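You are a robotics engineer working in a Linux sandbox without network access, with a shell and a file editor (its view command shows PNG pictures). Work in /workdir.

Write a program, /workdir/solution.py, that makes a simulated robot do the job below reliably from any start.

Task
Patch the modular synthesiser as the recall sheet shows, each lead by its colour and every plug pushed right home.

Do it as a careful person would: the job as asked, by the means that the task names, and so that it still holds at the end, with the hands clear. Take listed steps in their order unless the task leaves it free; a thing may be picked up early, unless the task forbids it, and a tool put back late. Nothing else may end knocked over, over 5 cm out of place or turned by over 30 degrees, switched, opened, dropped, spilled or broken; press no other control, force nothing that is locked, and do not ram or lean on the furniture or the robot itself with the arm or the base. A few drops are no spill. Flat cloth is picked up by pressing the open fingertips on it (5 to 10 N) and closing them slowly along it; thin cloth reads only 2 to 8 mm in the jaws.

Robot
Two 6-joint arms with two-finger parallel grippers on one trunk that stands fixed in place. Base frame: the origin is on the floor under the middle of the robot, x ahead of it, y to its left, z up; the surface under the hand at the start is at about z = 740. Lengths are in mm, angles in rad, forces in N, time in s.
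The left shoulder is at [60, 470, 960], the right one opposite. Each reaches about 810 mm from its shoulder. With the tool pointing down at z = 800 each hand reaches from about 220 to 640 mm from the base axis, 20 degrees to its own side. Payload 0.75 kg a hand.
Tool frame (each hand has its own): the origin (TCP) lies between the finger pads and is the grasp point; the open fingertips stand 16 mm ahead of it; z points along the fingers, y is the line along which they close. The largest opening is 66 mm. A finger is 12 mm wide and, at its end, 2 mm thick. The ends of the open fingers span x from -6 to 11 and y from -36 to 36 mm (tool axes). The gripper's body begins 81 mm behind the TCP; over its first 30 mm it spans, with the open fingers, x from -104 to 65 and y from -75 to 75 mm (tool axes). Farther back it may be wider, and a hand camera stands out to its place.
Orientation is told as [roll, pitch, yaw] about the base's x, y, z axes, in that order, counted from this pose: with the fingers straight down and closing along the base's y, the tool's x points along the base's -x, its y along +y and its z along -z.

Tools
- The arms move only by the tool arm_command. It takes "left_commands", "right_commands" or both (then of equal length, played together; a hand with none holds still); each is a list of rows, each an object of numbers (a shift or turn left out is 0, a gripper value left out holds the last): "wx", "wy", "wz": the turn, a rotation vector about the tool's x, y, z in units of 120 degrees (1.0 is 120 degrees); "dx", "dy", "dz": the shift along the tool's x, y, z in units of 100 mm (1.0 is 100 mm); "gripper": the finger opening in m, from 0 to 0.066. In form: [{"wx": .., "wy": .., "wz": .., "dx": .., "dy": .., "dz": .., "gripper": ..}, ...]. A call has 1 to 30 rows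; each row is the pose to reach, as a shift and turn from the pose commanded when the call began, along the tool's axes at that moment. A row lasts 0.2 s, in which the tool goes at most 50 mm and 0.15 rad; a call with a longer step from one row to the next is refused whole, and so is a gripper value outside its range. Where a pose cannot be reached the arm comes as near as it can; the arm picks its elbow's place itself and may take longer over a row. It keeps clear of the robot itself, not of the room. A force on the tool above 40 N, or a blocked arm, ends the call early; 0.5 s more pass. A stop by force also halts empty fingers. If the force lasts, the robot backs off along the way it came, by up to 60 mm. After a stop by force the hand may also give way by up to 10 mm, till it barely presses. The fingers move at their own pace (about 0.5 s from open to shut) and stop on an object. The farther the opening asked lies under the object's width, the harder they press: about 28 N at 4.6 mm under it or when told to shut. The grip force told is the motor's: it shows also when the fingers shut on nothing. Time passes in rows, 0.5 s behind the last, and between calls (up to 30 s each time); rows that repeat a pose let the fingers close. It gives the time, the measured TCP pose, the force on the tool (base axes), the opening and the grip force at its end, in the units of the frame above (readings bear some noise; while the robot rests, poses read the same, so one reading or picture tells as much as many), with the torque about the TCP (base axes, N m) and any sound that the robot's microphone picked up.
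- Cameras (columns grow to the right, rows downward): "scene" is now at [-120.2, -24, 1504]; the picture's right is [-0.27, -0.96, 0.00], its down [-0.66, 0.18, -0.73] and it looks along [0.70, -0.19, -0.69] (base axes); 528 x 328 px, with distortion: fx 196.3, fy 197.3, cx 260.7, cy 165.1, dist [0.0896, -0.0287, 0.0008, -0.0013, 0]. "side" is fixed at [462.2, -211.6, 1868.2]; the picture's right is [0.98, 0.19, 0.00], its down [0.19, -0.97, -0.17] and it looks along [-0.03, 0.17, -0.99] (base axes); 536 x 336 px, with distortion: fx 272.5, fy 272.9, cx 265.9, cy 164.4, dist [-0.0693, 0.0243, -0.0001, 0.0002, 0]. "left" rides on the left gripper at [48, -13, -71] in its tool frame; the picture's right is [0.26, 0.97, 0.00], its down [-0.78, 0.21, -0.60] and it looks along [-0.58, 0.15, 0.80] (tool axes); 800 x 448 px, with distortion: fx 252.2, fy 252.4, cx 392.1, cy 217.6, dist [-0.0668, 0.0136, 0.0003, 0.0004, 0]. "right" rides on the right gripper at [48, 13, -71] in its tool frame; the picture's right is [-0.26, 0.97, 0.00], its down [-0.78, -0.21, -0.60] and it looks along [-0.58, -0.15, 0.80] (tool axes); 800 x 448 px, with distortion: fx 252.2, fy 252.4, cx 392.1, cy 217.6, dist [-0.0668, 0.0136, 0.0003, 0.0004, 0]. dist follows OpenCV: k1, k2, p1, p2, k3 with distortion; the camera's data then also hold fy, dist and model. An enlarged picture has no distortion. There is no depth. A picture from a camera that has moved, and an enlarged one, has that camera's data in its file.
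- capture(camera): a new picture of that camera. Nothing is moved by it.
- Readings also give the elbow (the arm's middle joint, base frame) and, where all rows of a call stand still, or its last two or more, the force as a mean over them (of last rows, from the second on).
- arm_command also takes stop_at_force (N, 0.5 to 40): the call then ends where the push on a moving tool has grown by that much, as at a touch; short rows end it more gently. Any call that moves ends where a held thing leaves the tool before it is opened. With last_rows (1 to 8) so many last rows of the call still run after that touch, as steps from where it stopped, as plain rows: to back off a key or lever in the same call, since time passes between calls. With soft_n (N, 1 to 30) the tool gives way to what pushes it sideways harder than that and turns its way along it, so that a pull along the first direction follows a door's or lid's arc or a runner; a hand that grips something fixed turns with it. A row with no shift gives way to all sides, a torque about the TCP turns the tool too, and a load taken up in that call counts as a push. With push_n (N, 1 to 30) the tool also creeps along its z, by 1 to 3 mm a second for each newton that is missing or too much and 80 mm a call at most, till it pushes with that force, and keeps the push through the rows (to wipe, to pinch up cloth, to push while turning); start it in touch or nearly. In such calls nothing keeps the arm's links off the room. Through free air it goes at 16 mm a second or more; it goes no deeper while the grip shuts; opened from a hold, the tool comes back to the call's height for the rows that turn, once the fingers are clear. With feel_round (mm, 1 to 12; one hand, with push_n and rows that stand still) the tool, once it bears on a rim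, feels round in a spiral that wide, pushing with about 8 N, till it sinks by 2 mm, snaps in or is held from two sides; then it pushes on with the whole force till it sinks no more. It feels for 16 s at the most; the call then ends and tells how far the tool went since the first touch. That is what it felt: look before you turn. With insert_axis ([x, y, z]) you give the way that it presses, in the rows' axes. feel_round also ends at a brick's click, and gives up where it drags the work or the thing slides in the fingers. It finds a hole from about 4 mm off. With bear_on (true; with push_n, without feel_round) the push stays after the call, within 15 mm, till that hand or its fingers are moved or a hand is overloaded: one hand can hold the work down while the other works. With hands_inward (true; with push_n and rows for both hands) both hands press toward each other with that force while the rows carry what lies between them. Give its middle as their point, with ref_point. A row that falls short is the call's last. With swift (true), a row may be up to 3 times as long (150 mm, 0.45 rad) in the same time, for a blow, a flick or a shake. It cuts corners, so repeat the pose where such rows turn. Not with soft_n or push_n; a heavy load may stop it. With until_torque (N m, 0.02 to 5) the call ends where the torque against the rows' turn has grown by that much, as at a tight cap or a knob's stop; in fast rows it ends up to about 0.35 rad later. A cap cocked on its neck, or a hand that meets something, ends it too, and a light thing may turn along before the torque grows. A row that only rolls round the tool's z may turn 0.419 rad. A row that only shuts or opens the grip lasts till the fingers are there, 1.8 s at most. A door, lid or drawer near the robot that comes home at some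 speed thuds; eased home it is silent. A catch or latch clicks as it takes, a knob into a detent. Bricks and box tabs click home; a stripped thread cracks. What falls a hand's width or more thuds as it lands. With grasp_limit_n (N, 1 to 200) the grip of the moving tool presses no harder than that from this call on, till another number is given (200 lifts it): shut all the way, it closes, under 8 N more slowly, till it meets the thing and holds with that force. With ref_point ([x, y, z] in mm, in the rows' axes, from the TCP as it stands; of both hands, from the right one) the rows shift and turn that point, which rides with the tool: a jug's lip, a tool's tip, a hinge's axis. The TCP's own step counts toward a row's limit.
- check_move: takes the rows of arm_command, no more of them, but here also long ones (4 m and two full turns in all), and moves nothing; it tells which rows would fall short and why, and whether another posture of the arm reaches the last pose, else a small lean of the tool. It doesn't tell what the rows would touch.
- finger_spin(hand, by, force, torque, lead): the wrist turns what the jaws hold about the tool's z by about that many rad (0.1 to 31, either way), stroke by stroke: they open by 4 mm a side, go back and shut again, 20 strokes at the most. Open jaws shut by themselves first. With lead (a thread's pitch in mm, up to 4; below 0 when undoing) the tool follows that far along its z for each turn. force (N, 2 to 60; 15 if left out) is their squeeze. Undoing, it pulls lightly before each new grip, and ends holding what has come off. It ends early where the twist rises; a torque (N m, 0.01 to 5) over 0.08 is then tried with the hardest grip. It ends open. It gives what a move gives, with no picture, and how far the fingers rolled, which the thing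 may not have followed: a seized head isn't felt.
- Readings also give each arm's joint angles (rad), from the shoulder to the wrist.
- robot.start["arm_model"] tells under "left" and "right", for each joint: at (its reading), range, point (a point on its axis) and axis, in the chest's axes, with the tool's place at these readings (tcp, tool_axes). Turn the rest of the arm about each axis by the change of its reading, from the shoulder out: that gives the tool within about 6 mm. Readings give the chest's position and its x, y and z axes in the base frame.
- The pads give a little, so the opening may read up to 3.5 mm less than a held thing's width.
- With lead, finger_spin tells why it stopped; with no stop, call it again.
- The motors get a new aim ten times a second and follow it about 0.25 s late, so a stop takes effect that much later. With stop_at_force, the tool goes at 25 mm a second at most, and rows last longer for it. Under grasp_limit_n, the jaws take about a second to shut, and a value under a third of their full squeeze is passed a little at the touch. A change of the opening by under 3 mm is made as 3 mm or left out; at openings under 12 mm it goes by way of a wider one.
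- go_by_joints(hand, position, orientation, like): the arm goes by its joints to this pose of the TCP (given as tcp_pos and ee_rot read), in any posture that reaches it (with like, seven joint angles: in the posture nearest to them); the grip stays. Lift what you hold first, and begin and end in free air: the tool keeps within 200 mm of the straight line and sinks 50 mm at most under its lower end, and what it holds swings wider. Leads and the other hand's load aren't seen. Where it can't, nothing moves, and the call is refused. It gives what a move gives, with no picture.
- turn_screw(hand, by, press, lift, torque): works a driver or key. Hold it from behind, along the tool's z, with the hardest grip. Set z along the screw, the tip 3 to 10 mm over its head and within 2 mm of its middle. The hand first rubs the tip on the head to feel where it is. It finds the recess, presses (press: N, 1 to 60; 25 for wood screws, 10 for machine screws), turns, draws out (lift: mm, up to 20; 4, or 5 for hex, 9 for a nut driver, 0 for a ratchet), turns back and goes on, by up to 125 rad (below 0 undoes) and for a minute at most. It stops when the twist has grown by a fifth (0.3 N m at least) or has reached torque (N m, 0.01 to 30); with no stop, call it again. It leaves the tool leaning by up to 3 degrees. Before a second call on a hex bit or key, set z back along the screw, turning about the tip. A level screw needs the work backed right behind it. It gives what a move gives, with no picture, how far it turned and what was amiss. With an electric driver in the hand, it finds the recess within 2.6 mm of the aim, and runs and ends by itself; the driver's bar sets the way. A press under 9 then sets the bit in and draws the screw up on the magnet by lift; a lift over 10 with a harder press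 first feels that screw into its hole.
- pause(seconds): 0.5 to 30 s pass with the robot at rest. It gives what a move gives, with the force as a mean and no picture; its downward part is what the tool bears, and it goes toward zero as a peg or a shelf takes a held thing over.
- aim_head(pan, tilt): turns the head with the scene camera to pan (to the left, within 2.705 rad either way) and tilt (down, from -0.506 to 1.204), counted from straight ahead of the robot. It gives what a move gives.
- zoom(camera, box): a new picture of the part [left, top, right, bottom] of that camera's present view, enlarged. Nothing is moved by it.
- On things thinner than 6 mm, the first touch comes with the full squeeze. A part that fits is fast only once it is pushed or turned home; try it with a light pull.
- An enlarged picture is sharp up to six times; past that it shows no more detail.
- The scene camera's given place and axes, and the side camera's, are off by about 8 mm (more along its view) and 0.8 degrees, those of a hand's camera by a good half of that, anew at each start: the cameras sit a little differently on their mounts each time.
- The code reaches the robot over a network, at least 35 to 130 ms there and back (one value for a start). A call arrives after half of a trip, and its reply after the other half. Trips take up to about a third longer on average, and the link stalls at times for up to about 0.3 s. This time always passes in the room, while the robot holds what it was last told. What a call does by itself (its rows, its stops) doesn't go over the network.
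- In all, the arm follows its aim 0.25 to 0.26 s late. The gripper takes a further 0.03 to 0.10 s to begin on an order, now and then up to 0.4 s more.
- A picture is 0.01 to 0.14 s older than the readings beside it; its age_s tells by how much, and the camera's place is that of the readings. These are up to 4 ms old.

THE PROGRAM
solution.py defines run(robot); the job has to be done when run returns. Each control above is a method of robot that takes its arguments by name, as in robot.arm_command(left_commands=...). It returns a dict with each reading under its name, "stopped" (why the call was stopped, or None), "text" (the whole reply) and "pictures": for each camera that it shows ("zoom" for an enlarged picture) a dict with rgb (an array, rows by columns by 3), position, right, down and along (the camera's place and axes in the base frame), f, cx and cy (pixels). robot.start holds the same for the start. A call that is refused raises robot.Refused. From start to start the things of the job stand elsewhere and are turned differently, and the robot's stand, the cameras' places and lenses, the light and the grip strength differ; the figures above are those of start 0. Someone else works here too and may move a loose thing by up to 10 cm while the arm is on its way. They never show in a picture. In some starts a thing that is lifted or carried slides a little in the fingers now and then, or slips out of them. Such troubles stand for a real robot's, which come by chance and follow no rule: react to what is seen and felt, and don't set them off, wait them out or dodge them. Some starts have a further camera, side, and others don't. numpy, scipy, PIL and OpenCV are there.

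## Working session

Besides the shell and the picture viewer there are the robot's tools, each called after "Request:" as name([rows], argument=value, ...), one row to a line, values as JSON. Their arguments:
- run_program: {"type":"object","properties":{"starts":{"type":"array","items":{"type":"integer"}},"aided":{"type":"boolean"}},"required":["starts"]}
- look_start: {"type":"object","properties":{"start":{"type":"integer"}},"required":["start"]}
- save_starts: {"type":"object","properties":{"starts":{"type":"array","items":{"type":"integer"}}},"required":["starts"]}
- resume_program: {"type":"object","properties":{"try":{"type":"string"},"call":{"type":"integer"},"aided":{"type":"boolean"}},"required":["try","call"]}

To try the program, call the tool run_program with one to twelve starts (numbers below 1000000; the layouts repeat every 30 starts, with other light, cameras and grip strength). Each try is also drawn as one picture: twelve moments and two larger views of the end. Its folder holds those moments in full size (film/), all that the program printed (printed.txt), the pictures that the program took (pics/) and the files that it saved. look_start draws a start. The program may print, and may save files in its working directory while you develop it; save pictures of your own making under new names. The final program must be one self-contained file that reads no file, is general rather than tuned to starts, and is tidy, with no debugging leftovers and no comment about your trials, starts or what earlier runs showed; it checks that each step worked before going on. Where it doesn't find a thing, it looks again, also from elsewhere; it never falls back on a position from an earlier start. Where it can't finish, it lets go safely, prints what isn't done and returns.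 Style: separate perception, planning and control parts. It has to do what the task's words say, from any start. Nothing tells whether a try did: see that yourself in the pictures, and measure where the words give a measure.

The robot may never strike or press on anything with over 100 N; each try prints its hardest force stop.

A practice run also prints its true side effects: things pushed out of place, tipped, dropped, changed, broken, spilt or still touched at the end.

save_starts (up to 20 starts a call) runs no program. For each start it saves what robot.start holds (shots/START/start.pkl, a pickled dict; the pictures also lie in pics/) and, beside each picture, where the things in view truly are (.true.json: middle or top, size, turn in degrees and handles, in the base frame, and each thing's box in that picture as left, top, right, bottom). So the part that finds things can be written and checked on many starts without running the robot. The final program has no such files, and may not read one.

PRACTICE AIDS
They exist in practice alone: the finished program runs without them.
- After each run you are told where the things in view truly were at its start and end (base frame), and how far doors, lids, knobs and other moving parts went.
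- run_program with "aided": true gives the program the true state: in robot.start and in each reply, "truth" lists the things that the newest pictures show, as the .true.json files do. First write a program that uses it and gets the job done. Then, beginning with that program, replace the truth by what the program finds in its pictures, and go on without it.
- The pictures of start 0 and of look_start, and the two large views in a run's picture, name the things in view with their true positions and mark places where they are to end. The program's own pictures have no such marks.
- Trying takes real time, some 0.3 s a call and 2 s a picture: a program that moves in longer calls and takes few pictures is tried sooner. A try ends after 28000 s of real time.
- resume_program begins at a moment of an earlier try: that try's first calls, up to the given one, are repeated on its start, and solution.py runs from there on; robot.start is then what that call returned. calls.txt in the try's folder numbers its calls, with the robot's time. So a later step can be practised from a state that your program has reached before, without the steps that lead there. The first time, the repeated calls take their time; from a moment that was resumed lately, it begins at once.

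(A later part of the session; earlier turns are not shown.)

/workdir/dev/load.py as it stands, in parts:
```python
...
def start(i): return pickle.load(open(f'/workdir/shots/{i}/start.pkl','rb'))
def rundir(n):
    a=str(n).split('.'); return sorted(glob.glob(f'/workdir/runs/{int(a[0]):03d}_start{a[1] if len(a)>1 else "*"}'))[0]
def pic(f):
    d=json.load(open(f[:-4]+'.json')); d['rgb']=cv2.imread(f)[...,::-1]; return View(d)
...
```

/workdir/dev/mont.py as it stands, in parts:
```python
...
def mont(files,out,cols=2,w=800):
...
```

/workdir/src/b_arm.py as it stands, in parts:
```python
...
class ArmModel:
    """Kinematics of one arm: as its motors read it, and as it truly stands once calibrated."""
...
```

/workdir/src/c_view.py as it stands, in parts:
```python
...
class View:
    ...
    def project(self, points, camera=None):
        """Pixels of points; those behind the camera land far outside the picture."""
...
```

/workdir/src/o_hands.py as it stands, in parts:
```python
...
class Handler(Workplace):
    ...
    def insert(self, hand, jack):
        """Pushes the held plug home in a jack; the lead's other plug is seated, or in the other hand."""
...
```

Request:
run_program(starts=[41,42,43,44,45,46])

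```text
start 41: the program ran to its end; ended at 1288 s after 790 calls; force stops 0; side effects: none; picture: runs/034_start41/film.png
truly, at the start (base frame, mm): yellow patch lead middle [449.0, 266.0, 743.0]; yellow patch plug middle [573.0, 304.0, 747.0], turned 97.0 degrees; yellow patch plug middle [576.0, 255.0, 747.0], turned 91.0 degrees; white patch lead middle [417.0, -381.0, 743.0]; white patch plug middle [542.0, -358.0, 747.0], turned 90.0 degrees; white patch plug middle [542.0, -403.0, 747.0], turned 90.0 degrees; blue patch lead middle [536.0, 217.0, 744.0]; blue patch plug middle [658.0, 178.0, 747.0], turned 61.0 degrees; blue patch plug middle [637.0, 139.0, 747.0], turned 61.0 degrees; green patch lead middle [449.0, -273.0, 743.0]; green patch plug middle [576.0, -264.0, 747.0], turned 84.0 degrees; green patch plug middle [571.0, -308.0, 747.0], turned 84.0 degrees; red patch lead middle [370.0, 464.0, 743.0]; red patch plug middle [489.0, 418.0, 747.0], turned 59.0 degrees; red patch plug middle [466.0, 380.0, 747.0], turned 59.0 degrees; purple patch lead middle [495.0, -543.0, 743.0]
truly, at the end (base frame, mm): yellow patch lead middle [360.0, 48.0, 845.0]; yellow patch plug middle [415.0, 19.0, 808.0], turned 40.0 degrees; yellow patch plug middle [415.0, 75.0, 809.0], turned 61.0 degrees; white patch lead middle [398.0, 26.0, 851.0]; white patch plug middle [415.0, -93.0, 808.0], turned -146.0 degrees; white patch plug middle [372.0, 75.0, 811.0], turned 34.0 degrees; blue patch lead middle [341.0, -84.0, 892.0]; blue patch plug middle [372.0, 19.0, 808.0], turned -31.0 degrees; blue patch plug middle [372.0, -205.0, 808.0], turned -84.0 degrees; green patch lead middle [422.0, -124.0, 836.0]; green patch plug middle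 [415.0, -37.0, 808.0], turned -115.0 degrees; green patch plug middle [372.0, -149.0, 808.0], turned 45.0 degrees; red patch lead middle [389.0, -117.0, 932.0]; red patch plug middle [372.0, -93.0, 808.0], turned 50.0 degrees; red patch plug middle [415.0, -149.0, 808.0], turned 25.0 degrees; purple patch lead middle [354.0, -191.0, 922.0]
4], 3: [3.4], 13: [-1.1], 11: [0.3], 12: [0.9]} {0: 0}
END 1287.6 []
                                                                                                                                                                                                        
                                                                                                                                                                                                        
                                                                                                                                                                                                        
                                                                                                                                                                                                        
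                                                                                                                                                                                                        
                                                                                                                                                                                                        
                                                                                                                                                                                                        
                                                                                                                                                                                                        
                                                                                                                                                                                                        
                                                                                                                                                                                                        
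                                                                                                                                                                                                        
                                                                                                                                                                                                        
seated 12 t 1287.6

start 42: the program ran to its end; ended at 5727 s after 4438 calls; force stops 4, the hardest at 58 N; side effects: modular purple lead a on the floor; modular purple lead b on the floor; picture: runs/034_start42/film.png
truly, at the start (base frame, mm): yellow patch lead middle [468.0, 372.0, 743.0]; yellow patch plug middle [592.0, 402.0, 747.0], turned 94.0 degrees; yellow patch plug middle [595.0, 357.0, 747.0], turned 94.0 degrees; white patch lead middle [416.0, -291.0, 743.0]; white patch plug middle [540.0, -260.0, 747.0], turned 94.0 degrees; white patch plug middle [543.0, -305.0, 747.0], turned 94.0 degrees; blue patch lead middle [433.0, 293.0, 743.0]; blue patch plug middle [559.0, 316.0, 747.0], turned 90.0 degrees; blue patch plug middle [559.0, 271.0, 747.0], turned 90.0 degrees; green patch lead middle [498.0, -108.0, 743.0]; green patch plug middle [626.0, -116.0, 747.0], turned 76.0 degrees; green patch plug middle [615.0, -160.0, 747.0], turned 76.0 degrees; red patch lead middle [328.0, 550.0, 743.0]; red patch plug middle [441.0, 491.0, 747.0], turned 52.0 degrees; red patch plug middle [414.0, 455.0, 747.0], turned 52.0 degrees; purple patch lead middle [539.0, -200.0, 743.0]
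truly, at the end (base frame, mm): yellow patch lead middle [545.0, 171.0, 875.0]; yellow patch plug middle [488.0, 163.0, 808.0], turned -58.0 degrees; yellow patch plug middle [481.0, 218.0, 808.0], turned -114.0 degrees; white patch lead middle [439.0, 109.0, 834.0]; white patch plug middle [438.0, 213.0, 808.0], turned -95.0 degrees; white patch plug middle [503.0, 52.0, 808.0], turned 96.0 degrees; blue patch lead middle [429.0, 89.0, 846.0]; blue patch plug middle [359.0, 65.0, 759.0], turned -74.0 degrees; blue patch plug middle [445.0, 157.0, 808.0], turned -160.0 degrees; green patch lead middle [559.0, -88.0, 767.0]; green patch plug middle [625.0, -6.0, 752.0], turned 139.0 degrees; green patch plug middle [467.0, -134.0, 762.0], turned -42.0 degrees; red patch lead middle [537.0, 44.0, 898.0]; red patch plug middle [460.0, 46.0, 808.0], turned -29.0 degrees; red patch plug middle [510.0, -4.0, 808.0], turned 135.0 degrees; purple patch lead middle [167.0, -214.0, 19.0]
t home in FILTER OUT', 'the purple plug is not home in AMPLIFIER IN']
                                                                                                                                                                                                        
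                                                                                                                                                                                                        
                                                                                                                                                                                                        
                                                                                                                                                                                                        
                                                                                                                                                                                                        
                                                                                                                                                                                                        
                                                                                                                                                                                                        
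                                                                                                                                                                                                        
                                                                                                                                                                                                        
                                                                                                                                                                                                        
                                                                                                                                                                                                        
                                                                                                                                                                                                        
seated 7 t 5726.3

start 43: the program ran to its end; ended at 1885 s after 1396 calls; force stops 0; side effects: none; picture: runs/034_start43/film.png
truly, at the start (base frame, mm): yellow patch lead middle [486.0, 335.0, 744.0]; yellow patch plug middle [616.0, 356.0, 747.0], turned 93.0 degrees; yellow patch plug middle [607.0, 326.0, 747.0], turned 93.0 degrees; white patch lead middle [323.0, -295.0, 744.0]; white patch plug middle [443.0, -334.0, 747.0], turned 55.0 degrees; white patch plug middle [435.0, -347.0, 747.0], turned 75.0 degrees; blue patch lead middle [518.0, 281.0, 744.0]; blue patch plug middle [641.0, 250.0, 747.0], turned 68.0 degrees; blue patch plug middle [624.0, 210.0, 747.0], turned 66.0 degrees; green patch lead middle [424.0, -303.0, 749.0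]; green patch plug middle [536.0, -245.0, 747.0], turned -60.0 degrees; green patch plug middle [545.0, -288.0, 747.0], turned -85.0 degrees; red patch lead middle [380.0, 505.0, 743.0]; red patch plug middle [504.0, 475.0, 747.0], turned 66.0 degrees; red patch plug middle [486.0, 434.0, 747.0], turned 66.0 degrees; purple patch lead middle [508.0, -384.0, 743.0]
truly, at the end (base frame, mm): yellow patch lead middle [514.0, -13.0, 918.0]; yellow patch plug middle [483.0, 11.0, 808.0], turned 24.0 degrees; yellow patch plug middle [487.0, -44.0, 808.0], turned 123.0 degrees; white patch lead middle [487.0, -129.0, 906.0]; white patch plug middle [515.0, -43.0, 818.0], turned -21.0 degrees; white patch plug middle [491.0, -100.0, 808.0], turned -54.0 degrees; blue patch lead middle [433.0, -157.0, 910.0]; blue patch plug middle [460.0, -270.0, 808.0], turned 105.0 degrees; blue patch plug middle [444.0, -47.0, 808.0], turned -136.0 degrees; green patch lead middle [392.0, -241.0, 812.0]; green patch plug middle [348.0, -116.0, 748.0], turned 14.0 degrees; green patch plug middle [456.0, -215.0, 808.0], turned -83.0 degrees; red patch lead middle [435.0, -202.0, 857.0]; red patch plug middle [452.0, -159.0, 808.0], turned 82.0 degrees; red patch plug middle [499.0, -212.0, 808.0], turned 29.0 degrees; purple patch lead middle [485.0, -213.0, 920.0]
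me in CLOCK HALF', 'the white plug is not home in OSCILLATOR PITCH']
                                                                                                                                                                                                        
                                                                                                                                                                                                        
                                                                                                                                                                                                        
                                                                                                                                                                                                        
                                                                                                                                                                                                        
                                                                                                                                                                                                        
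                                                                                                                                                                                                        
                                                                                                                                                                                                        
                                                                                                                                                                                                        
                                                                                                                                                                                                        
                                                                                                                                                                                                        
                                                                                                                                                                                                        
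seated 10 t 1884.5

start 44: the program ran to its end; ended at 1148 s after 757 calls; force stops 0; side effects: none; picture: runs/034_start44/film.png
truly, at the start (base frame, mm): yellow patch lead middle [456.0, 346.0, 743.0]; yellow patch plug middle [571.0, 368.0, 747.0], turned 108.0 degrees; yellow patch plug middle [585.0, 325.0, 747.0], turned 108.0 degrees; white patch lead middle [334.0, -289.0, 743.0]; white patch plug middle [458.0, -256.0, 747.0], turned 94.0 degrees; white patch plug middle [461.0, -301.0, 747.0], turned 94.0 degrees; blue patch lead middle [327.0, 301.0, 743.0]; blue patch plug middle [452.0, 327.0, 747.0], turned 91.0 degrees; blue patch plug middle [454.0, 284.0, 747.0], turned 92.0 degrees; green patch lead middle [332.0, -160.0, 743.0]; green patch plug middle [460.0, -165.0, 747.0], turned 77.0 degrees; green patch plug middle [450.0, -209.0, 747.0], turned 77.0 degrees; red patch lead middle [457.0, 496.0, 743.0]; red patch plug middle [585.0, 505.0, 747.0], turned 84.0 degrees; red patch plug middle [580.0, 461.0, 747.0], turned 84.0 degrees; purple patch lead middle [472.0, -423.0, 743.0]
truly, at the end (base frame, mm): yellow patch lead middle [445.0, 130.0, 913.0]; yellow patch plug middle [457.0, 142.0, 808.0], turned 52.0 degrees; yellow patch plug middle [459.0, 198.0, 808.0], turned -126.0 degrees; white patch lead middle [431.0, 108.0, 914.0]; white patch plug middle [416.0, 199.0, 808.0], turned 11.0 degrees; white patch plug middle [452.0, 30.0, 808.0], turned -80.0 degrees; blue patch lead middle [438.0, 50.0, 893.0]; blue patch plug middle [404.0, -80.0, 808.0], turned -9.0 degrees; blue patch plug middle [414.0, 144.0, 808.0], turned -132.0 degrees; green patch lead middle [494.0, 18.0, 874.0]; green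 patch plug middle [407.0, -24.0, 808.0], turned -113.0 degrees; green patch plug middle [455.0, 86.0, 808.0], turned 118.0 degrees; red patch lead middle [473.0, -15.0, 869.0]; red patch plug middle [450.0, -26.0, 808.0], turned 14.0 degrees; red patch plug middle [409.0, 31.0, 808.0], turned 58.0 degrees; purple patch lead middle [401.0, -55.0, 931.0]
3, 0.9], 13: [2.8], 11: [4.9, 4.1, 2.9], 12: [2.4]} {}
END 1147.3 []
                                                                                                                                                                                                        
                                                                                                                                                                                                        
                                                                                                                                                                                                        
                                                                                                                                                                                                        
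                                                                                                                                                                                                        
                                                                                                                                                                                                        
                                                                                                                                                                                                        
                                                                                                                                                                                                        
                                                                                                                                                                                                        
                                                                                                                                                                                                        
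                                                                                                                                                                                                        
                                                                                                                                                                                                        
seated 12 t 1147.3

start 45: the program ran to its end; ended at 2041 s after 1299 calls; force stops 0; side effects: none; picture: runs/034_start45/film.png
truly, at the start (base frame, mm): yellow patch lead middle [577.0, 398.0, 743.0]; yellow patch plug middle [704.0, 380.0, 747.0], turned 72.0 degrees; yellow patch plug middle [690.0, 337.0, 747.0], turned 72.0 degrees; white patch lead middle [492.0, -285.0, 743.0]; white patch plug middle [617.0, -260.0, 747.0], turned 91.0 degrees; white patch plug middle [618.0, -305.0, 747.0], turned 91.0 degrees; blue patch lead middle [410.0, 313.0, 743.0]; blue patch plug middle [537.0, 323.0, 747.0], turned 85.0 degrees; blue patch plug middle [533.0, 279.0, 747.0], turned 85.0 degrees; green patch lead middle [459.0, -212.0, 743.0]; green patch plug middle [581.0, -173.0, 747.0], turned 97.0 degrees; green patch plug middle [587.0, -218.0, 747.0], turned 97.0 degrees; red patch lead middle [531.0, 491.0, 743.0]; red patch plug middle [658.0, 490.0, 747.0], turned 79.0 degrees; red patch plug middle [650.0, 446.0, 747.0], turned 79.0 degrees; purple patch lead middle [407.0, -421.0, 743.0]
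truly, at the end (base frame, mm): yellow patch lead middle [413.0, 159.0, 866.0]; yellow patch plug middle [463.0, 130.0, 808.0], turned 110.0 degrees; yellow patch plug middle [465.0, 186.0, 808.0], turned 123.0 degrees; white patch lead middle [481.0, 99.0, 877.0]; white patch plug middle [422.0, 187.0, 808.0], turned -11.0 degrees; white patch plug middle [458.0, 18.0, 808.0], turned 26.0 degrees; blue patch lead middle [455.0, 19.0, 874.0]; blue patch plug middle [411.0, -93.0, 808.0], turned 29.0 degrees; blue patch plug middle [420.0, 131.0, 808.0], turned -155.0 degrees; green patch lead middle [479.0, -7.0, 833.0]; green patch plug middle [413.0, -36.0, 808.0], turned -111.0 degrees; green patch plug middle [461.0, 74.0, 808.0], turned -15.0 degrees; red patch lead middle [447.0, -252.0, 802.0]; red patch plug middle [463.0, -233.0, 747.0], turned 178.0 degrees; red patch plug middle [348.0, -289.0, 747.0], turned 83.0 degrees; purple patch lead middle [367.0, -46.0, 834.0]
t home in OSCILLATOR RAMP', 'the red plug is not home in FILTER IN']
                                                                                                                                                                                                        
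                                                                                                                                                                                                        
                                                                                                                                                                                                        
                                                                                                                                                                                                        
                                                                                                                                                                                                        
                                                                                                                                                                                                        
                                                                                                                                                                                                        
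                                                                                                                                                                                                        
                                                                                                                                                                                                        
                                                                                                                                                                                                        
                                                                                                                                                                                                        
                                                                                                                                                                                                        
seated 10 t 2040.0

start 46: the program ran to its end; ended at 1074 s after 648 calls; force stops 0; side effects: none; picture: runs/034_start46/film.png
truly, at the start (base frame, mm): yellow patch lead middle [282.0, 328.0, 743.0]; yellow patch plug middle [407.0, 357.0, 747.0], turned 93.0 degrees; yellow patch plug middle [409.0, 312.0, 747.0], turned 93.0 degrees; white patch lead middle [321.0, -338.0, 743.0]; white patch plug middle [446.0, -312.0, 747.0], turned 91.0 degrees; white patch plug middle [447.0, -357.0, 747.0], turned 91.0 degrees; blue patch lead middle [317.0, 245.0, 743.0]; blue patch plug middle [442.0, 268.0, 747.0], turned 90.0 degrees; blue patch plug middle [442.0, 222.0, 747.0], turned 90.0 degrees; green patch lead middle [328.0, -265.0, 743.0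]; green patch plug middle [445.0, -213.0, 747.0], turned 104.0 degrees; green patch plug middle [455.0, -257.0, 747.0], turned 104.0 degrees; red patch lead middle [267.0, 482.0, 743.0]; red patch plug middle [394.0, 475.0, 747.0], turned 77.0 degrees; red patch plug middle [384.0, 432.0, 747.0], turned 77.0 degrees; purple patch lead middle [388.0, -427.0, 743.0]
truly, at the end (base frame, mm): yellow patch lead middle [414.0, 138.0, 923.0]; yellow patch plug middle [381.0, 94.0, 808.0], turned -40.0 degrees; yellow patch plug middle [383.0, 149.0, 808.0], turned 118.0 degrees; white patch lead middle [398.0, 55.0, 877.0]; white patch plug middle [340.0, 151.0, 808.0], turned -12.0 degrees; white patch plug middle [376.0, -19.0, 808.0], turned 94.0 degrees; blue patch lead middle [363.0, -14.0, 906.0]; blue patch plug middle [328.0, -129.0, 808.0], turned -44.0 degrees; blue patch plug middle [338.0, 95.0, 808.0], turned 130.0 degrees; green patch lead middle [368.0, -56.0, 839.0]; green patch plug middle [378.0, 37.0, 808.0], turned -22.0 degrees; green patch plug middle [330.0, -73.0, 808.0], turned 17.0 degrees; red patch lead middle [383.0, -13.0, 913.0]; red patch plug middle [373.0, -74.0, 808.0], turned 18.0 degrees; red patch plug middle [333.0, -17.0, 808.0], turned 95.0 degrees; purple patch lead middle [352.0, -50.0, 899.0]
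.1], 11: [3.4], 12: [0.6], 3: [3.4], 13: [2.8]} {2: 0}
END 1074.3 []
                                                                                                                                                                                                        
                                                                                                                                                                                                        
                                                                                                                                                                                                        
                                                                                                                                                                                                        
                                                                                                                                                                                                        
                                                                                                                                                                                                        
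                                                                                                                                                                                                        
                                                                                                                                                                                                        
                                                                                                                                                                                                        
                                                                                                                                                                                                        
                                                                                                                                                                                                        
                                                                                                                                                                                                        
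seated 12 t 1074.3
```

```bash
cd /workdir; cat dev/lg.sh dev/sb.sh; for s in 41 43 44 45 46; do echo "== $s"; grep -nE "setback|HEARD|STOPPED|>patch_lead|>unplug|>lay_down|>reseat|>inspect|inspected" runs/034_start$s/printed.txt | cut -c1-150 | head -60; done
```

```text
#!/bin/bash
# condensed log
grep -v '^\s*$' runs/$(printf %03d ${1%.*})_start${1#*.}/printed.txt | grep -v "chose at 0\|fit#[0-9]* \(0\.[89]\|1\.0\)\|swing [012]\|^ *lying\|probe\|azimuth\|down \[" | cut -c1-${2:-150}
#!/bin/bash
# setbacks with context: run.start [lines before] [max setbacks]
for a in $1; do echo "== $a"; grep -v '^\s*$' runs/$(printf %03d ${a%.*})_start${a#*.}/printed.txt | sed 's/^ *//' | grep -v "^chose at 0" | grep -m${3:-20} -B${2:-3} "^setback\|STOPPED\|HEARD\|FAILED\|^END" | cut -c1-130 | tr '\n' '|' | sed 's/|--|/\n/g'; echo; done
== 41
7:>patch_lead green t=92 c=53
87:  STOPPED 137 right (row 11: the arm would meet the robot's body; short by 10.0 mm and 0.017 rad)
90:>patch_lead white t=234 c=146
205:>patch_lead red t=447 c=276
240:setback: the right hand does not hold the red plug
315:>patch_lead yellow t=686 c=399
402:>patch_lead blue t=858 c=499
466:setback: the right hand got a poor grip on the blue plug
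528:>patch_lead purple t=1084 c=646
613:>inspect purple t=1240 c=743
641:  inspected {4: [7.9, 1.8], 10: [4.8, 3.0], 1: [8.5, 6.4, 8.1, 8.1, 6.3, 4.0], 6: [3.5], 7: [3.6], 9: [2.3], 0: [4.1, 4.3, 3.9], 2: [3.4], 3: [3.4
== 43
7:>patch_lead green t=93 c=51
98:>patch_lead white t=296 c=176
102:setback: no posture was found to pick up the white lead
112:>patch_lead red t=362 c=222
197:>patch_lead purple t=558 c=340
296:>patch_lead white t=760 c=468
310:    STOPPED stopped in row 14 (right hand): the arm was blocked; the commanded pose is now the measure
311:setback: a free move was cut short (stopped in row 14 (right hand): the arm was blocked; the commanded pose is now the measured one)
319:    HEARD heard: thud, thud
320:    STOPPED stopped in row 19 (right hand): the held thing left the tool; the commanded pose is now th
321:setback: a free move was cut short (stopped in row 19 (right hand): the held thing left the tool; the commanded pose is now the measured one)
323:setback: the right hand does not hold the white plug
328:>patch_lead white t=808 c=509
332:setback: no posture was found to pick up the white lead
338:>patch_lead white t=828 c=529
342:setback: no posture was found to pick up the white lead
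348:>patch_lead white t=847 c=549
352:setback: no posture was found to pick up the white lead
358:>patch_lead white t=866 c=569
362:setback: no posture was found to pick up the white lead
368:>patch_lead white t=885 c=589
372:setback: no posture was found to pick up the white lead
378:>patch_lead white t=905 c=609
382:setback: no posture was found to pick up the white lead
388:>patch_lead white t=924 c=629
392:setback: no posture was found to pick up the white lead
398:>patch_lead white t=943 c=649
402:setback: no posture was found to pick up the white lead
408:>patch_lead white t=962 c=669
412:setback: no posture was found to pick up the white lead
418:>patch_lead white t=981 c=689
422:setback: no posture was found to pick up the white lead
428:>patch_lead white t=1000 c=709
432:setback: no posture was found to pick up the white lead
438:>patch_lead white t=1019 c=729
442:setback: no posture was found to pick up the white lead
448:>patch_lead white t=1038 c=749
452:setback: no posture was found to pick up the white lead
458:>patch_lead white t=1058 c=769
462:setback: no posture was found to pick up the white lead
468:>patch_lead white t=1077 c=789
472:setback: no posture was found to pick up the white lead
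478:>patch_lead white t=1096 c=809
482:setback: no posture was found to pick up the white lead
488:>patch_lead white t=1115 c=829
492:setback: no posture was found to pick up the white lead
498:>patch_lead blue t=1134 c=849
567:setback: the synthesiser has been shifted
623:>patch_lead yellow t=1349 c=996
711:>patch_lead white t=1518 c=1099
715:setback: no posture was found to pick up the white lead
722:setback: the left hand can't look at [563. -29. 740.]
723:setback: the left hand can't look at [ 453. -129.  740.]
727:>inspect white t=1566 c=1139
746:  inspected {4: [2.8], 10: [1.3], 7: [3.4], 9: [1.4], 11: [2.6], 12: [5.2, 2.1], 3: [4.1, 3.6], 13: [4.8, 0.8], 2: [1.2], 0: [3.2]} {12: 0, 13: 0}
752:setback: the left hand can't look at [563. -29. 740.]
753:setback: the left hand can't look at [ 453. -129.  740.]
757:>inspect white t=1638 c=1197
775:  inspected {4: [3.2], 10: [1.4], 7: [3.5], 9: [1.7], 11: [2.7], 12: [3.9], 3: [4.6, 3.1], 13: [4.6, 2.1], 2: [1.6], 0: [3.4]} {12: 0, 13: 0}
781:setback: the left hand can't look at [563. -29. 740.]
== 44
7:>patch_lead yellow t=89 c=51
108:>patch_lead green t=282 c=179
196:>patch_lead white t=446 c=283
282:>patch_lead red t=612 c=391
362:setback: the synthesiser has been shifted
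390:>patch_lead blue t=792 c=518
468:>patch_lead purple t=932 c=606
570:>inspect purple t=1125 c=727
591:  inspected {0: [3.4], 2: [2.9], 10: [3.8], 4: [5.0, 0.7], 1: [-3.1], 6: [3.8], 7: [4.2, 3.3], 9: [3.0], 3: [4.3, 0.9], 13: [2.8], 11: [4.9, 4.1, 
== 45
7:>patch_lead green t=94 c=52
90:>patch_lead yellow t=250 c=147
117:setback: the right hand got a poor grip on the yellow plug
199:>patch_lead white t=458 c=277
283:>patch_lead red t=620 c=368
364:setback: the red plug does not find the hole
407:    STOPPED stopped in row 6 (right hand): the arm was blocked (hand on something outside); the comman
408:setback: the right hand was stopped (stopped in row 6 (right hand): the arm was blocked (hand on something outside); the commanded pose is now the
412:setback: the red plug does not show in the left hand
413:    HEARD heard: thud
415:  >unplug red left 7 t=864 c=537
418:setback: the red plug does not show in OSCILLATOR RAMP
421:  >unplug red left 7 t=885 c=551
424:setback: the red plug does not show in OSCILLATOR RAMP
427:  >unplug red right 7 t=906 c=565
431:setback: the red plug does not show in OSCILLATOR RAMP
434:  >unplug red left 7 t=927 c=579
438:setback: the red plug does not show in OSCILLATOR RAMP
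441:  >unplug red right 7 t=947 c=593
444:setback: the red plug does not show in OSCILLATOR RAMP
447:  >unplug red left 7 t=966 c=607
450:setback: the red plug does not show in OSCILLATOR RAMP
453:  >unplug red right 7 t=986 c=621
457:setback: the red plug does not show in OSCILLATOR RAMP
460:  >unplug red left 7 t=1007 c=635
463:setback: the red plug does not show in OSCILLATOR RAMP
466:  >unplug red right 7 t=1026 c=649
470:setback: the red plug does not show in OSCILLATOR RAMP
473:  >unplug red left 7 t=1046 c=663
477:setback: the red plug does not show in OSCILLATOR RAMP
480:  >unplug red right 7 t=1066 c=677
484:setback: the red plug does not show in OSCILLATOR RAMP
487:  >unplug red left 7 t=1086 c=691
490:setback: the red plug does not show in OSCILLATOR RAMP
493:  >unplug red right 7 t=1106 c=705
497:setback: the red plug does not show in OSCILLATOR RAMP
500:  >unplug red left 7 t=1126 c=719
503:setback: the red plug does not show in OSCILLATOR RAMP
506:  >unplug red right 7 t=1146 c=733
510:setback: the red plug does not show in OSCILLATOR RAMP
513:  >unplug red left 7 t=1166 c=747
517:setback: the red plug does not show in OSCILLATOR RAMP
520:  >unplug red right 7 t=1186 c=761
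524:setback: the red plug does not show in OSCILLATOR RAMP
527:  >unplug red left 7 t=1207 c=775
531:setback: the red plug does not show in OSCILLATOR RAMP
534:  >unplug red right 7 t=1226 c=789
537:setback: the red plug does not show in OSCILLATOR RAMP
540:  >unplug red left 7 t=1246 c=803
544:setback: the red plug does not show in OSCILLATOR RAMP
547:  >unplug red right 7 t=1264 c=817
551:setback: the red plug does not show in OSCILLATOR RAMP
554:  >unplug red left 7 t=1284 c=831
557:setback: the red plug does not show in OSCILLATOR RAMP
560:  >unplug red right 7 t=1304 c=845
564:setback: the red plug does not show in OSCILLATOR RAMP
567:  >unplug red left 7 t=1324 c=859
571:setback: the red plug does not show in OSCILLATOR RAMP
574:  >unplug red right 7 t=1345 c=873
577:setback: the red plug does not show in OSCILLATOR RAMP
== 46
7:>patch_lead yellow t=97 c=58
91:>patch_lead green t=241 c=148
179:>patch_lead white t=421 c=249
262:>patch_lead red t=592 c=341
344:>patch_lead purple t=733 c=430
443:>patch_lead blue t=921 c=537
520:>inspect blue t=1057 c=623
536:  inspected {0: [2.2], 2: [4.0], 4: [2.9], 10: [3.3], 1: [4.0], 6: [5.3, -0.3], 7: [4.0], 9: [2.1], 11: [3.4], 12: [0.6], 3: [3.4], 13: [2.8]} {2:
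```

```bash
cd /workdir && grep -nE "setback|HEARD|STOPPED|>patch_lead|>unplug|>lay_down|>reseat|>inspect|inspected" runs/034_start42/printed.txt | cut -c1-130 | head -48; dev/lg.sh 34.45 120 | sed -n '/>patch_lead red/,/>unplug/p' | tail -48
```

```text
7:>patch_lead yellow t=89 c=51
36:setback: the right hand got a poor grip on the yellow plug
52:setback: the right hand got a poor grip on the yellow plug
68:setback: the right hand got a poor grip on the yellow plug
84:setback: the right hand got a poor grip on the yellow plug
100:setback: the right hand got a poor grip on the yellow plug
182:>patch_lead green t=420 c=282
193:setback: the right hand got a poor grip on the green plug
199:>patch_lead white t=459 c=317
210:setback: the right hand got a poor grip on the white plug
216:>patch_lead green t=497 c=352
231:    STOPPED stopped in row 11 (right hand): the arm was blocked; the commanded pose is now the measure
232:setback: a free move was cut short (stopped in row 11 (right hand): the arm was blocked; the commanded pose is now the measure
240:    STOPPED stopped in row 9 (right hand): the arm was blocked; the commanded pose is now the measured
241:setback: a free move was cut short (stopped in row 9 (right hand): the arm was blocked; the commanded pose is now the measured
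249:    STOPPED stopped in row 9 (right hand): the arm was blocked; the commanded pose is now the measured
250:setback: a free move was cut short (stopped in row 9 (right hand): the arm was blocked; the commanded pose is now the measured
259:    STOPPED stopped in row 9 (right hand): the arm was blocked; the commanded pose is now the measured
260:setback: a free move was cut short (stopped in row 9 (right hand): the arm was blocked; the commanded pose is now the measured
268:    STOPPED stopped in row 10 (right hand): the arm was blocked; the commanded pose is now the measure
269:setback: a free move was cut short (stopped in row 10 (right hand): the arm was blocked; the commanded pose is now the measure
278:    STOPPED stopped in row 9 (right hand): the arm was blocked; the commanded pose is now the measured
279:setback: a free move was cut short (stopped in row 9 (right hand): the arm was blocked; the commanded pose is now the measured
284:  >lay_down green right t=534 c=402
286:    STOPPED stopped in row 11 (right hand): the arm was blocked; the commanded pose is now the measure
287:setback: a free move was cut short (stopped in row 11 (right hand): the arm was blocked; the commanded pose is now the measure
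292:>patch_lead green t=557 c=419
296:setback: no posture was found to pick up the green lead
306:>patch_lead green t=620 c=465
310:setback: no posture was found to pick up the green lead
320:>patch_lead green t=682 c=509
327:    STOPPED stopped in row 3 (right hand): the force on the tool passed its limit at 43 N (the reading
328:setback: the right hand was stopped (stopped in row 3 (right hand): the force on the tool passed its limit at 43 N (the readin
338:>patch_lead green t=766 c=565
344:    STOPPED stopped in row 3 (right hand): the force on the tool passed its limit at 54 N (the reading
345:setback: the right hand was stopped (stopped in row 3 (right hand): the force on the tool passed its limit at 54 N (the readin
351:>patch_lead green t=802 c=591
355:setback: no posture was found to pick up the green lead
361:>patch_lead green t=822 c=611
365:setback: no posture was found to pick up the green lead
375:>patch_lead green t=885 c=657
379:setback: no posture was found to pick up the green lead
389:>patch_lead green t=946 c=701
395:    STOPPED stopped in row 4 (right hand): the force on the tool passed its limit at 58 N (the reading
396:setback: the right hand was stopped (stopped in row 4 (right hand): the force on the tool passed its limit at 58 N (the readin
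406:>patch_lead white t=1026 c=753
417:setback: the right hand got a poor grip on the white plug
427:>patch_lead green t=1107 c=813
  plan red [('left', 7), ('right', 9)]
  >hang red right t=1960 c=1233
  grip#366 right 0.3 0.87
  holds at 48.1 slant 51.5 [-0.2  5.3] 12.7
  >take red left t=1962 c=1235
    fit#367 0.29 [-23.2 -37.1  38.9] 4.1
    fit#368 0.32 [-47.1 -50.2   6.9] 11.8
    fit#369 0.28 [ -1.1 -22.1 -12.2] 31.0
setback: the red plug was not seen to hang still
  >recover red t=1966 c=1243
    grip#372 right 0.3 0.87
    holds at 47.9 slant 51.9 [-0.2  5.5] 12.7
  plan red [('left', 7), ('right', 9)]
  >hang red right t=1978 c=1247
  grip#373 right 0.3 0.84
  holds at 47.8 slant 52.1 [-0.2  5.7] 12.5
  >take red left t=1980 c=1249
    fit#374 0.29 [-37.5  -3.4  25.2] 9.0
    fit#375 0.28 [  1.4 -14.6  -7.8] 32.5
    fit#376 0.33 [  18.1 -109.4 -154. ] 28.4
setback: the red plug was not seen to hang still
  >recover red t=1985 c=1257
    grip#379 right 0.3 0.88
    holds at 47.7 slant 52.2 [-0.2  5.7] 12.5
  >lay_down red right t=1996 c=1261
    chose at 1.00
>inspect red t=2020 c=1273
  panel check 14.0 best 14.9 rival 9.2 rings 5 [-0.9  0.8  0. ]
  standing green 0.90 [-2.   2.2  2.9] [ 2.  -3.2]
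  standing green 0.90 [-2.7  0.6  4.2] [ 2.1 -1. ]
  standing yellow 0.59 [-1.7  0.   3.2] [ 1.6 -0.4]
  standing yellow 0.68 [-1.3 -0.9  2.5] [ 0.1 -0.7]
  standing white 0.70 [-1.9 -1.2  4.4] [0.5 0.4]
  standing white 0.95 [-3.2  1.6  4.9] [ 2.5 -1.6]
  standing purple 0.82 [-2.   3.1  4.6] [ 1.5 -2.8]
  standing purple 0.79 [-2.   1.6  2. ] [ 1.8 -2. ]
  standing blue 0.83 [-3.  -0.   5.7] [ 3.  -0.8]
  standing blue 0.87 [-2.5  3.1  4.1] [ 1.4 -3.6]
  panel check 14.0 best 14.0 rival 7.0 rings 4 [0. 0. 0.]
  standing green 0.87 [-1.6 -1.2  0.6] [2.8 2.1]
  standing white 0.63 [-1.3 -1.8  1.8] [2.3 1.7]
  standing white 0.67 [-0.6  0.7  0.6] [ 2.8 -1. ]
  standing purple 0.79 [-2.8 -0.8  2.8] [1.9 0.5]
  standing blue 0.73 [-1.6 -2.1  1.4] [2.6 2.5]
  standing blue 0.86 [-3.3 -0.2  2.6] [ 2.2 -0.9]
  inspected {10: [2.9], 4: [4.2, 0.6], 2: [3.2], 0: [2.5], 1: [4.4, 1.8], 6: [4.9, 0.6], 11: [4.6, 2.8], 12: [2.0], 3: [
END 2040.0 ['the red plug is not home in OSCILLATOR RAMP', 'the red plug is not home in FILTER IN']
seated 10 t 2040.0
```

```bash
cd /workdir && grep -E "push|>insert" runs/034_start41/printed.txt | cut -c1-70 | sed 's/^ *//' | sed -E 's/push ([0-9]+) ([-0-9.]+) \[.*\] (True|False)/\1:\2\3/; s/False//; s/True/!/' | tr '\n' ' ' | sed 's/>insert/\n/g'; echo; grep -A1 inspected runs/034_start41/printed.txt | head -1
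```

```text
 green left 4 t=138 c=83 8:17.2 14:11.0 19:8.4 24:-2.0! 
 green left 10 t=195 c=118 8:11.7 14:9.5 19:-1.1! 
 white left 1 t=298 c=187 8:20.4 14:15.1 19:10.3 24:9.1 29:2.3 
 white right 6 t=400 c=245 8:19.3 14:11.5 19:0.3! 
 red right 7 t=583 c=336 8:18.2 14:12.2 19:9.7 24:-0.2! 
 red right 9 t=642 c=371 8:17.9 14:12.4 19:10.4 24:-0.3! 
 yellow left 0 t=771 c=451 8:11.2 14:9.6 19:-0.1! 
 yellow right 2 t=804 c=470 8:18.9 14:18.3 19:10.1 24:-1.1! 
 blue left 3 t=998 c=592 8:12.6 14:10.0 19:9.0 24:-1.5! 
 blue right 13 t=1038 c=614 8:10.1 14:-0.6! 
 purple left 11 t=1165 c=697 8:17.3 14:9.4 19:-1.2! 
 purple right 12 t=1204 c=719 8:18.7 14:12.7 19:9.8 24:-0.4! 
  inspected {4: [7.9, 1.8], 10: [4.8, 3.0], 1: [8.5, 6.4, 8.1, 8.1, 6.3, 4.0], 6: [3.5], 7: [3.6], 9: [2.3], 0: [4.1, 4.3, 3.9], 2: [3.4], 3: [3.4], 13: [-1.1], 11: [0.3], 12: [0.9]} {0: 0}
```

```bash
cd /workdir && sed -n '1,53p;182,232p' runs/034_start42/printed.txt | sed 's/^ *//' | cut -c1-160
```

```text
>prepare None t=0 c=0
panel [420.2  57.3 800. ] -3.9292900352241866 0.5397704585096957
>take_stock None left False t=74 c=42
lying left {'yellow': [[586, 400, 747], [589, 355, 747]], 'blue': [[551, 270, 747], [552, 315, 747]], 'red': [[438, 496, 747], [410, 461, 747]]} {'yellow': 0.0,
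>take_stock None right False t=81 c=46
lying right {'white': [[530, -308, 748], [528, -263, 748]], 'purple': [[652, -237, 747], [632, -277, 747]], 'green': [[604, -161, 747], [616, -117, 747]]} {'whi
>patch_lead yellow t=89 c=51
plan yellow [('left', 0), ('left', 2)]
>pick yellow left t=92 c=52
chose at 0.07
fit#18 0.82 [-0.  -1.   3.3] 2.3
fit#19 0.83 [-0.1 -0.2 -0.4] 0.2
fit#20 0.84 [-0.5 -0.  -0.5] 0.2
down [ 0.9  0.6 -0.9] [ 5.1  0.  -1.6]
grip#21 left 1.5 0.76
holds at 48.2 slant -89.7 [-0.   7.7] 12.2
grip#22 left 0.3 0.86
holds at 48.7 slant -89.6 [0. 8.] 12.2
>lift yellow left t=106 c=65
chose at 0.49
chose at 0.19
chose at 0.20
plan yellow [('left', 0), ('left', 2)]
>hand_over yellow left t=119 c=68
chose at 0.83
handover [ 386.8  -29.  1399.9] [ 0.5  0.1 -0.9]
grip#23 left 0.3 0.81
holds at 48.7 slant -89.4 [0.1 8.4] 12.2
fit#24 0.86 [-1.3 -1.9  1. ] 0.3
fit#25 0.83 [ 0.5  0.1 -0.2] 1.7
fit#26 0.87 [0.2 0.6 0.7] 1.8
grip#27 right 1.5 0.57
grip#27 right 4.0 0.65
grip#27 right 10.0 0.76
holds at 4.1 slant -109.6 [ 1.4 -1.9] 5.0
setback: the right hand got a poor grip on the yellow plug
>recover yellow t=143 c=88
grip#30 left 0.3 0.80
holds at 48.8 slant -88.2 [0.2 9. ] 12.2
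plan yellow [('left', 0), ('left', 2)]
>hand_over yellow left t=149 c=92
chose at 0.74
handover [ 358.3  -49.3 1381.4] [-0.6 -0.2 -0.8]
grip#31 left 0.3 0.74
holds at 49.0 slant -87.8 [0.1 9.2] 12.2
fit#32 0.82 [-2.5 -4.   1.1] 1.5
fit#33 0.77 [ 1.4  2.9 -0. ] 1.2
fit#34 0.76 [0.1 0.2 0.4] 0.4
grip#35 right 1.5 0.49
grip#35 right 4.0 0.79
holds at 5.6 slant -69.6 [2.  4.7] 5.0
setback: the right hand got a poor grip on the yellow plug
>recover yellow t=173 c=113
>patch_lead green t=420 c=282
plan green [('left', 4), ('left', 10)]
>pick green right t=423 c=283
chose at 2.67
fit#95 0.90 [-0.1 -0.2 -0.3] 0.6
fit#96 0.91 [-0.1  0.5  0.8] 0.1
fit#97 0.87 [-0.4  0.1  0.4] 0.2
down [0.5 2.2 3.5] [-0.9  1.6  7.5]
grip#98 right 1.5 0.54
grip#98 right 4.0 0.71
holds at 41.8 slant -74.5 [1.9 5.4] 12.3
setback: the right hand got a poor grip on the green plug
>recover green t=439 c=301
>take_stock green left False t=445 c=308
lying left {'red': [[437, 496, 746], [410, 461, 746]], 'blue': [[552, 270, 747], [553, 315, 747]]} {'red': 0.0, 'blue': 0.0}
>take_stock green right False t=451 c=312
lying right {'white': [[528, -263, 748], [528, -308, 747]], 'green': [[606, -157, 747], [617, -116, 747]], 'purple': [[651, -237, 748], [630, -277, 748]]} {'whi
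>patch_lead white t=459 c=317
plan white [('left', 1), ('left', 6)]
>pick white right t=459 c=317
chose at 0.16
fit#107 0.94 [ 1.5 -0.1  4.1] 1.3
fit#108 0.90 [-0.5 -0.2 -2.5] 0.3
fit#109 0.95 [ 0.8  0.2 -0.5] 1.4
down [1.2 0.9 0.4] [-3.2 -1.9  0.5]
grip#110 right 1.5 0.66
grip#110 right 4.0 0.89
holds at 6.5 slant -89.6 [1.8 1. ] 4.8
setback: the right hand got a poor grip on the white plug
>recover white t=477 c=336
>take_stock white left False t=483 c=343
lying left {'red': [[437, 497, 746], [409, 461, 746]], 'blue': [[552, 270, 747], [552, 314, 747]]} {'red': 0.0, 'blue': 0.0}
>take_stock white right False t=489 c=347
lying right {'white': [[528, -263, 748], [529, -305, 747]], 'green': [[616, -116, 747], [606, -156, 747]], 'purple': [[651, -237, 748], [630, -277, 748]]} {'whi
>patch_lead green t=497 c=352
plan green [('left', 4), ('left', 10)]
>pick green right t=497 c=352
chose at 2.63
fit#119 0.92 [-1.1 -1.3  0.7] 1.2
fit#120 0.94 [0.  0.1 0.1] 0.1
fit#121 0.91 [-0.8  0.2  0.4] 0.3
down [-0.6  2.4  3.8] [-5.3 -3.2  4. ]
grip#122 right 1.5 0.61
grip#122 right 4.0 0.72
holds at 43.5 slant -75.5 [1.9 5.2] 12.2
grip#123 right 0.3 0.74
holds at 43.5 slant -75.5 [1.9 5.3] 12.2
>lift green right t=513 c=366
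chose at 0.47
STOPPED stopped in row 11 (right hand): the arm was blocked; the commanded pose is now the measure
setback: a free move was cut short (stopped in row 11 (right hand): the arm was blocked; the commanded pose is now the measured one)
```

```bash
cd /workdir && cat dev/mont.py; sed -n 68,145p src/d_panel.py; cat > tmp/f.py <<'E'
exec(open("dev/load.py").read())
sys.path.insert(0,'.'); from dev.mont import mont
ims=[]
for run,side,n in (('34.42','right',0),('34.42','left',0),('34.44','right',0),('34.45','right',0)):
    f=rundir(run)+f'/pics/000_{side}.png'; v=pic(f); m=ArmModel(side,start(0)); v.camera=m.told_mount
    im=np.clip(np.sqrt(v.rgb/255)*270,0,255).astype(np.uint8); S=3
    im=cv2.resize(im,None,fx=S,fy=S,interpolation=cv2.INTER_CUBIC)
    for p in [(x,y*s,16) for x in (-6,6) for y in (33,35) for s in (-1,1)]:
        u=(v.project(np.array(p,float))+0.5)*S-0.5; cv2.circle(im,tuple(u.round().astype(int)),2,(255,0,255),-1)
    ims.append(im[150*S:380*S,200*S:600*S,::-1].copy())
mont(ims,'tmp/m.png',2,700)
E
python3 tmp/f.py
```

```text
import sys, cv2, numpy as np, os
def mont(files,out,cols=2,w=800):
    ims=[]
    for f in files:
        im=cv2.imread(f) if isinstance(f,str) else f
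        h=int(w*448/800); s=min(w/im.shape[1],h/im.shape[0]); im=cv2.resize(im,(int(im.shape[1]*s),int(im.shape[0]*s)),interpolation=cv2.INTER_AREA)
        c=np.zeros((h,w,3),np.uint8); c[:im.shape[0],:im.shape[1]]=im
        if isinstance(f,str): cv2.putText(c,os.path.basename(f)[:-4],(4,16),0,0.55,(0,255,255),2)
        ims.append(c)
    while len(ims)%cols: ims.append(np.zeros_like(ims[0]))
    cv2.imwrite(out,np.vstack([np.hstack(ims[i:i+cols]) for i in range(0,len(ims),cols)]))
if __name__=='__main__':
    import glob
    d=glob.glob('runs/'+sys.argv[1]+'*')[0]; cols=int(sys.argv[2]); w=int(sys.argv[3])
    fs=[]
    for a in sys.argv[4:]:
        if a=='all': fs+=sorted(glob.glob(f'{d}/pics/*.png'),key=lambda f:int(os.path.basename(f).split('_')[0]))[4:]
        elif '-' in a:
            lo,hi=map(int,a.split('-')); fs+=[f for f in sorted(glob.glob(f'{d}/pics/*.png'),key=lambda f:int(os.path.basename(f).split('_')[0])) if lo<=int(os.path.basename(f).split('_')[0])<=hi]
        else: fs+=sorted(glob.glob(f'{d}/pics/{int(a):03d}_*.png'))
    mont(fs,'tmp/m.png',cols,w)


def fit_camera(view, points, pixels, camera):
    def errors(six):
        return (view.project(points, camera @ nudge(six)) - pixels).ravel()
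    fit = least_squares(errors, np.zeros(6), loss="soft_l1", f_scale=0.3, x_scale=[0.01] * 3 + [2.0] * 3)
    return camera @ nudge(fit.x), np.sqrt(np.mean(fit.fun ** 2))


@dataclass
class PanelSighting:
    view: View
    jacks: np.ndarray
    pixels: np.ndarray
    camera_on_panel: np.ndarray

    def ring_colours(self):
        angles = np.linspace(0, 2 * np.pi, 12, endpoint=False)
        spots = JACKS[self.jacks][:, None] + 6.3 * np.c_[np.cos(angles), np.sin(angles), 0 * angles]
        return sample(self.view.rgb, self.view.project(spots.reshape(-1, 3), self.camera_on_panel))


def grey_tint(sightings):
    """The colour cast of a camera, from the jacks' grey rings."""
    colours = np.vstack([sighting.ring_colours() for sighting in sightings]) + 4.0
    return np.median(colours / colours[:, 1:2], axis=0).astype(np.float32)


def sight_panel(view):
    """Where the camera stands over the panel, from the jack rings; None if too few of them show."""
    frame = pose(place=[450.0, 0.0, PANEL_Z])
    rings = find_rings(view, frame, 280.0, 380.0, 1.0, 0.52)
    rings = rings[np.argsort(-rings[:, 2])[:30]]
    pairs = name_rings(rings[:, :2])
    if pairs is None:
        return None
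    jacks, found = pairs[:, 1], apply(frame, rings[pairs[:, 0]] * [1, 1, 0])
    frame = pose(place=found.mean(axis=0) - JACKS[jacks].mean(axis=0))
    camera, _ = fit_camera(view, JACKS[jacks], view.project(found), inverse(frame) @ view.camera)
    for _ in range(2):
        frame = view.camera @ inverse(camera)
        rings = find_rings(view, frame, 65.0, 162.0, 0.5, 0.7) * [1, 1, 0]
        near, jacks = np.nonzero(distance(rings[:, None], JACKS[None]) < 3.0)
        if len(jacks) < 8:
            return None
        pixels = view.project(apply(frame, rings[near]))
        camera, error = fit_camera(view, JACKS[jacks], pixels, camera)
    return PanelSighting(view, jacks, pixels, camera) if error < 0.002 * view.focal[0] else None


def calibrate(arms, sightings):
    """Fit both arms' errors and the panel's place to the sightings; returns the panel frame and the misfits."""
    count = len(ArmModel.ERROR_SPREAD)
    seen = [(arms[side], sighting) for side in arms for sighting in sightings[side]]
    guess = np.mean([(s.view.camera @ inverse(s.camera_on_panel))[:2, 3] for _, s in seen], axis=0)

    def unpack(values):
        for number, arm in enumerate(arms.values()):
            arm.set_errors(values[3 + number * count:][:count] * ArmModel.ERROR_SPREAD)
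        return pose(turn_z(values[2] / 100), [guess[0] + values[0], guess[1] + values[1], PANEL_Z])

    def misfits(values):
        panel, rows = unpack(values), []
        for arm, sighting in seen:
            truly = inverse(panel) @ arm.true_camera(sighting.view.told, sighting.view.joints)
            slip = truly @ inverse(sighting.camera_on_panel)
            spin = (slip[[2, 0, 1], [1, 2, 0]] - slip[[1, 2, 0], [2, 0, 1]]) / 2
            rows.append(np.r_[spin / deg(0.15), slip[:3, 3] / 0.7])
        return np.array(rows)

    start = np.concatenate([np.zeros(3)] + [arm.errors / ArmModel.ERROR_SPREAD for arm in arms.values()])
    fit = least_squares(lambda values: np.r_[misfits(values).ravel(), values[3:]], start, loss="soft_l1", f_scale=2.0)
    return unpack(fit.x), np.sqrt((misfits(fit.x) ** 2).mean(axis=1))


def fit_jack(view, panel, jack, reaches=(3.0, 2.0, 1.0, 0.5)):
    """The middle of a jack from the edges of its ring, and the share of those edges that show."""
    angles = np.linspace(0, 2 * np.pi, 48, endpoint=False)
```

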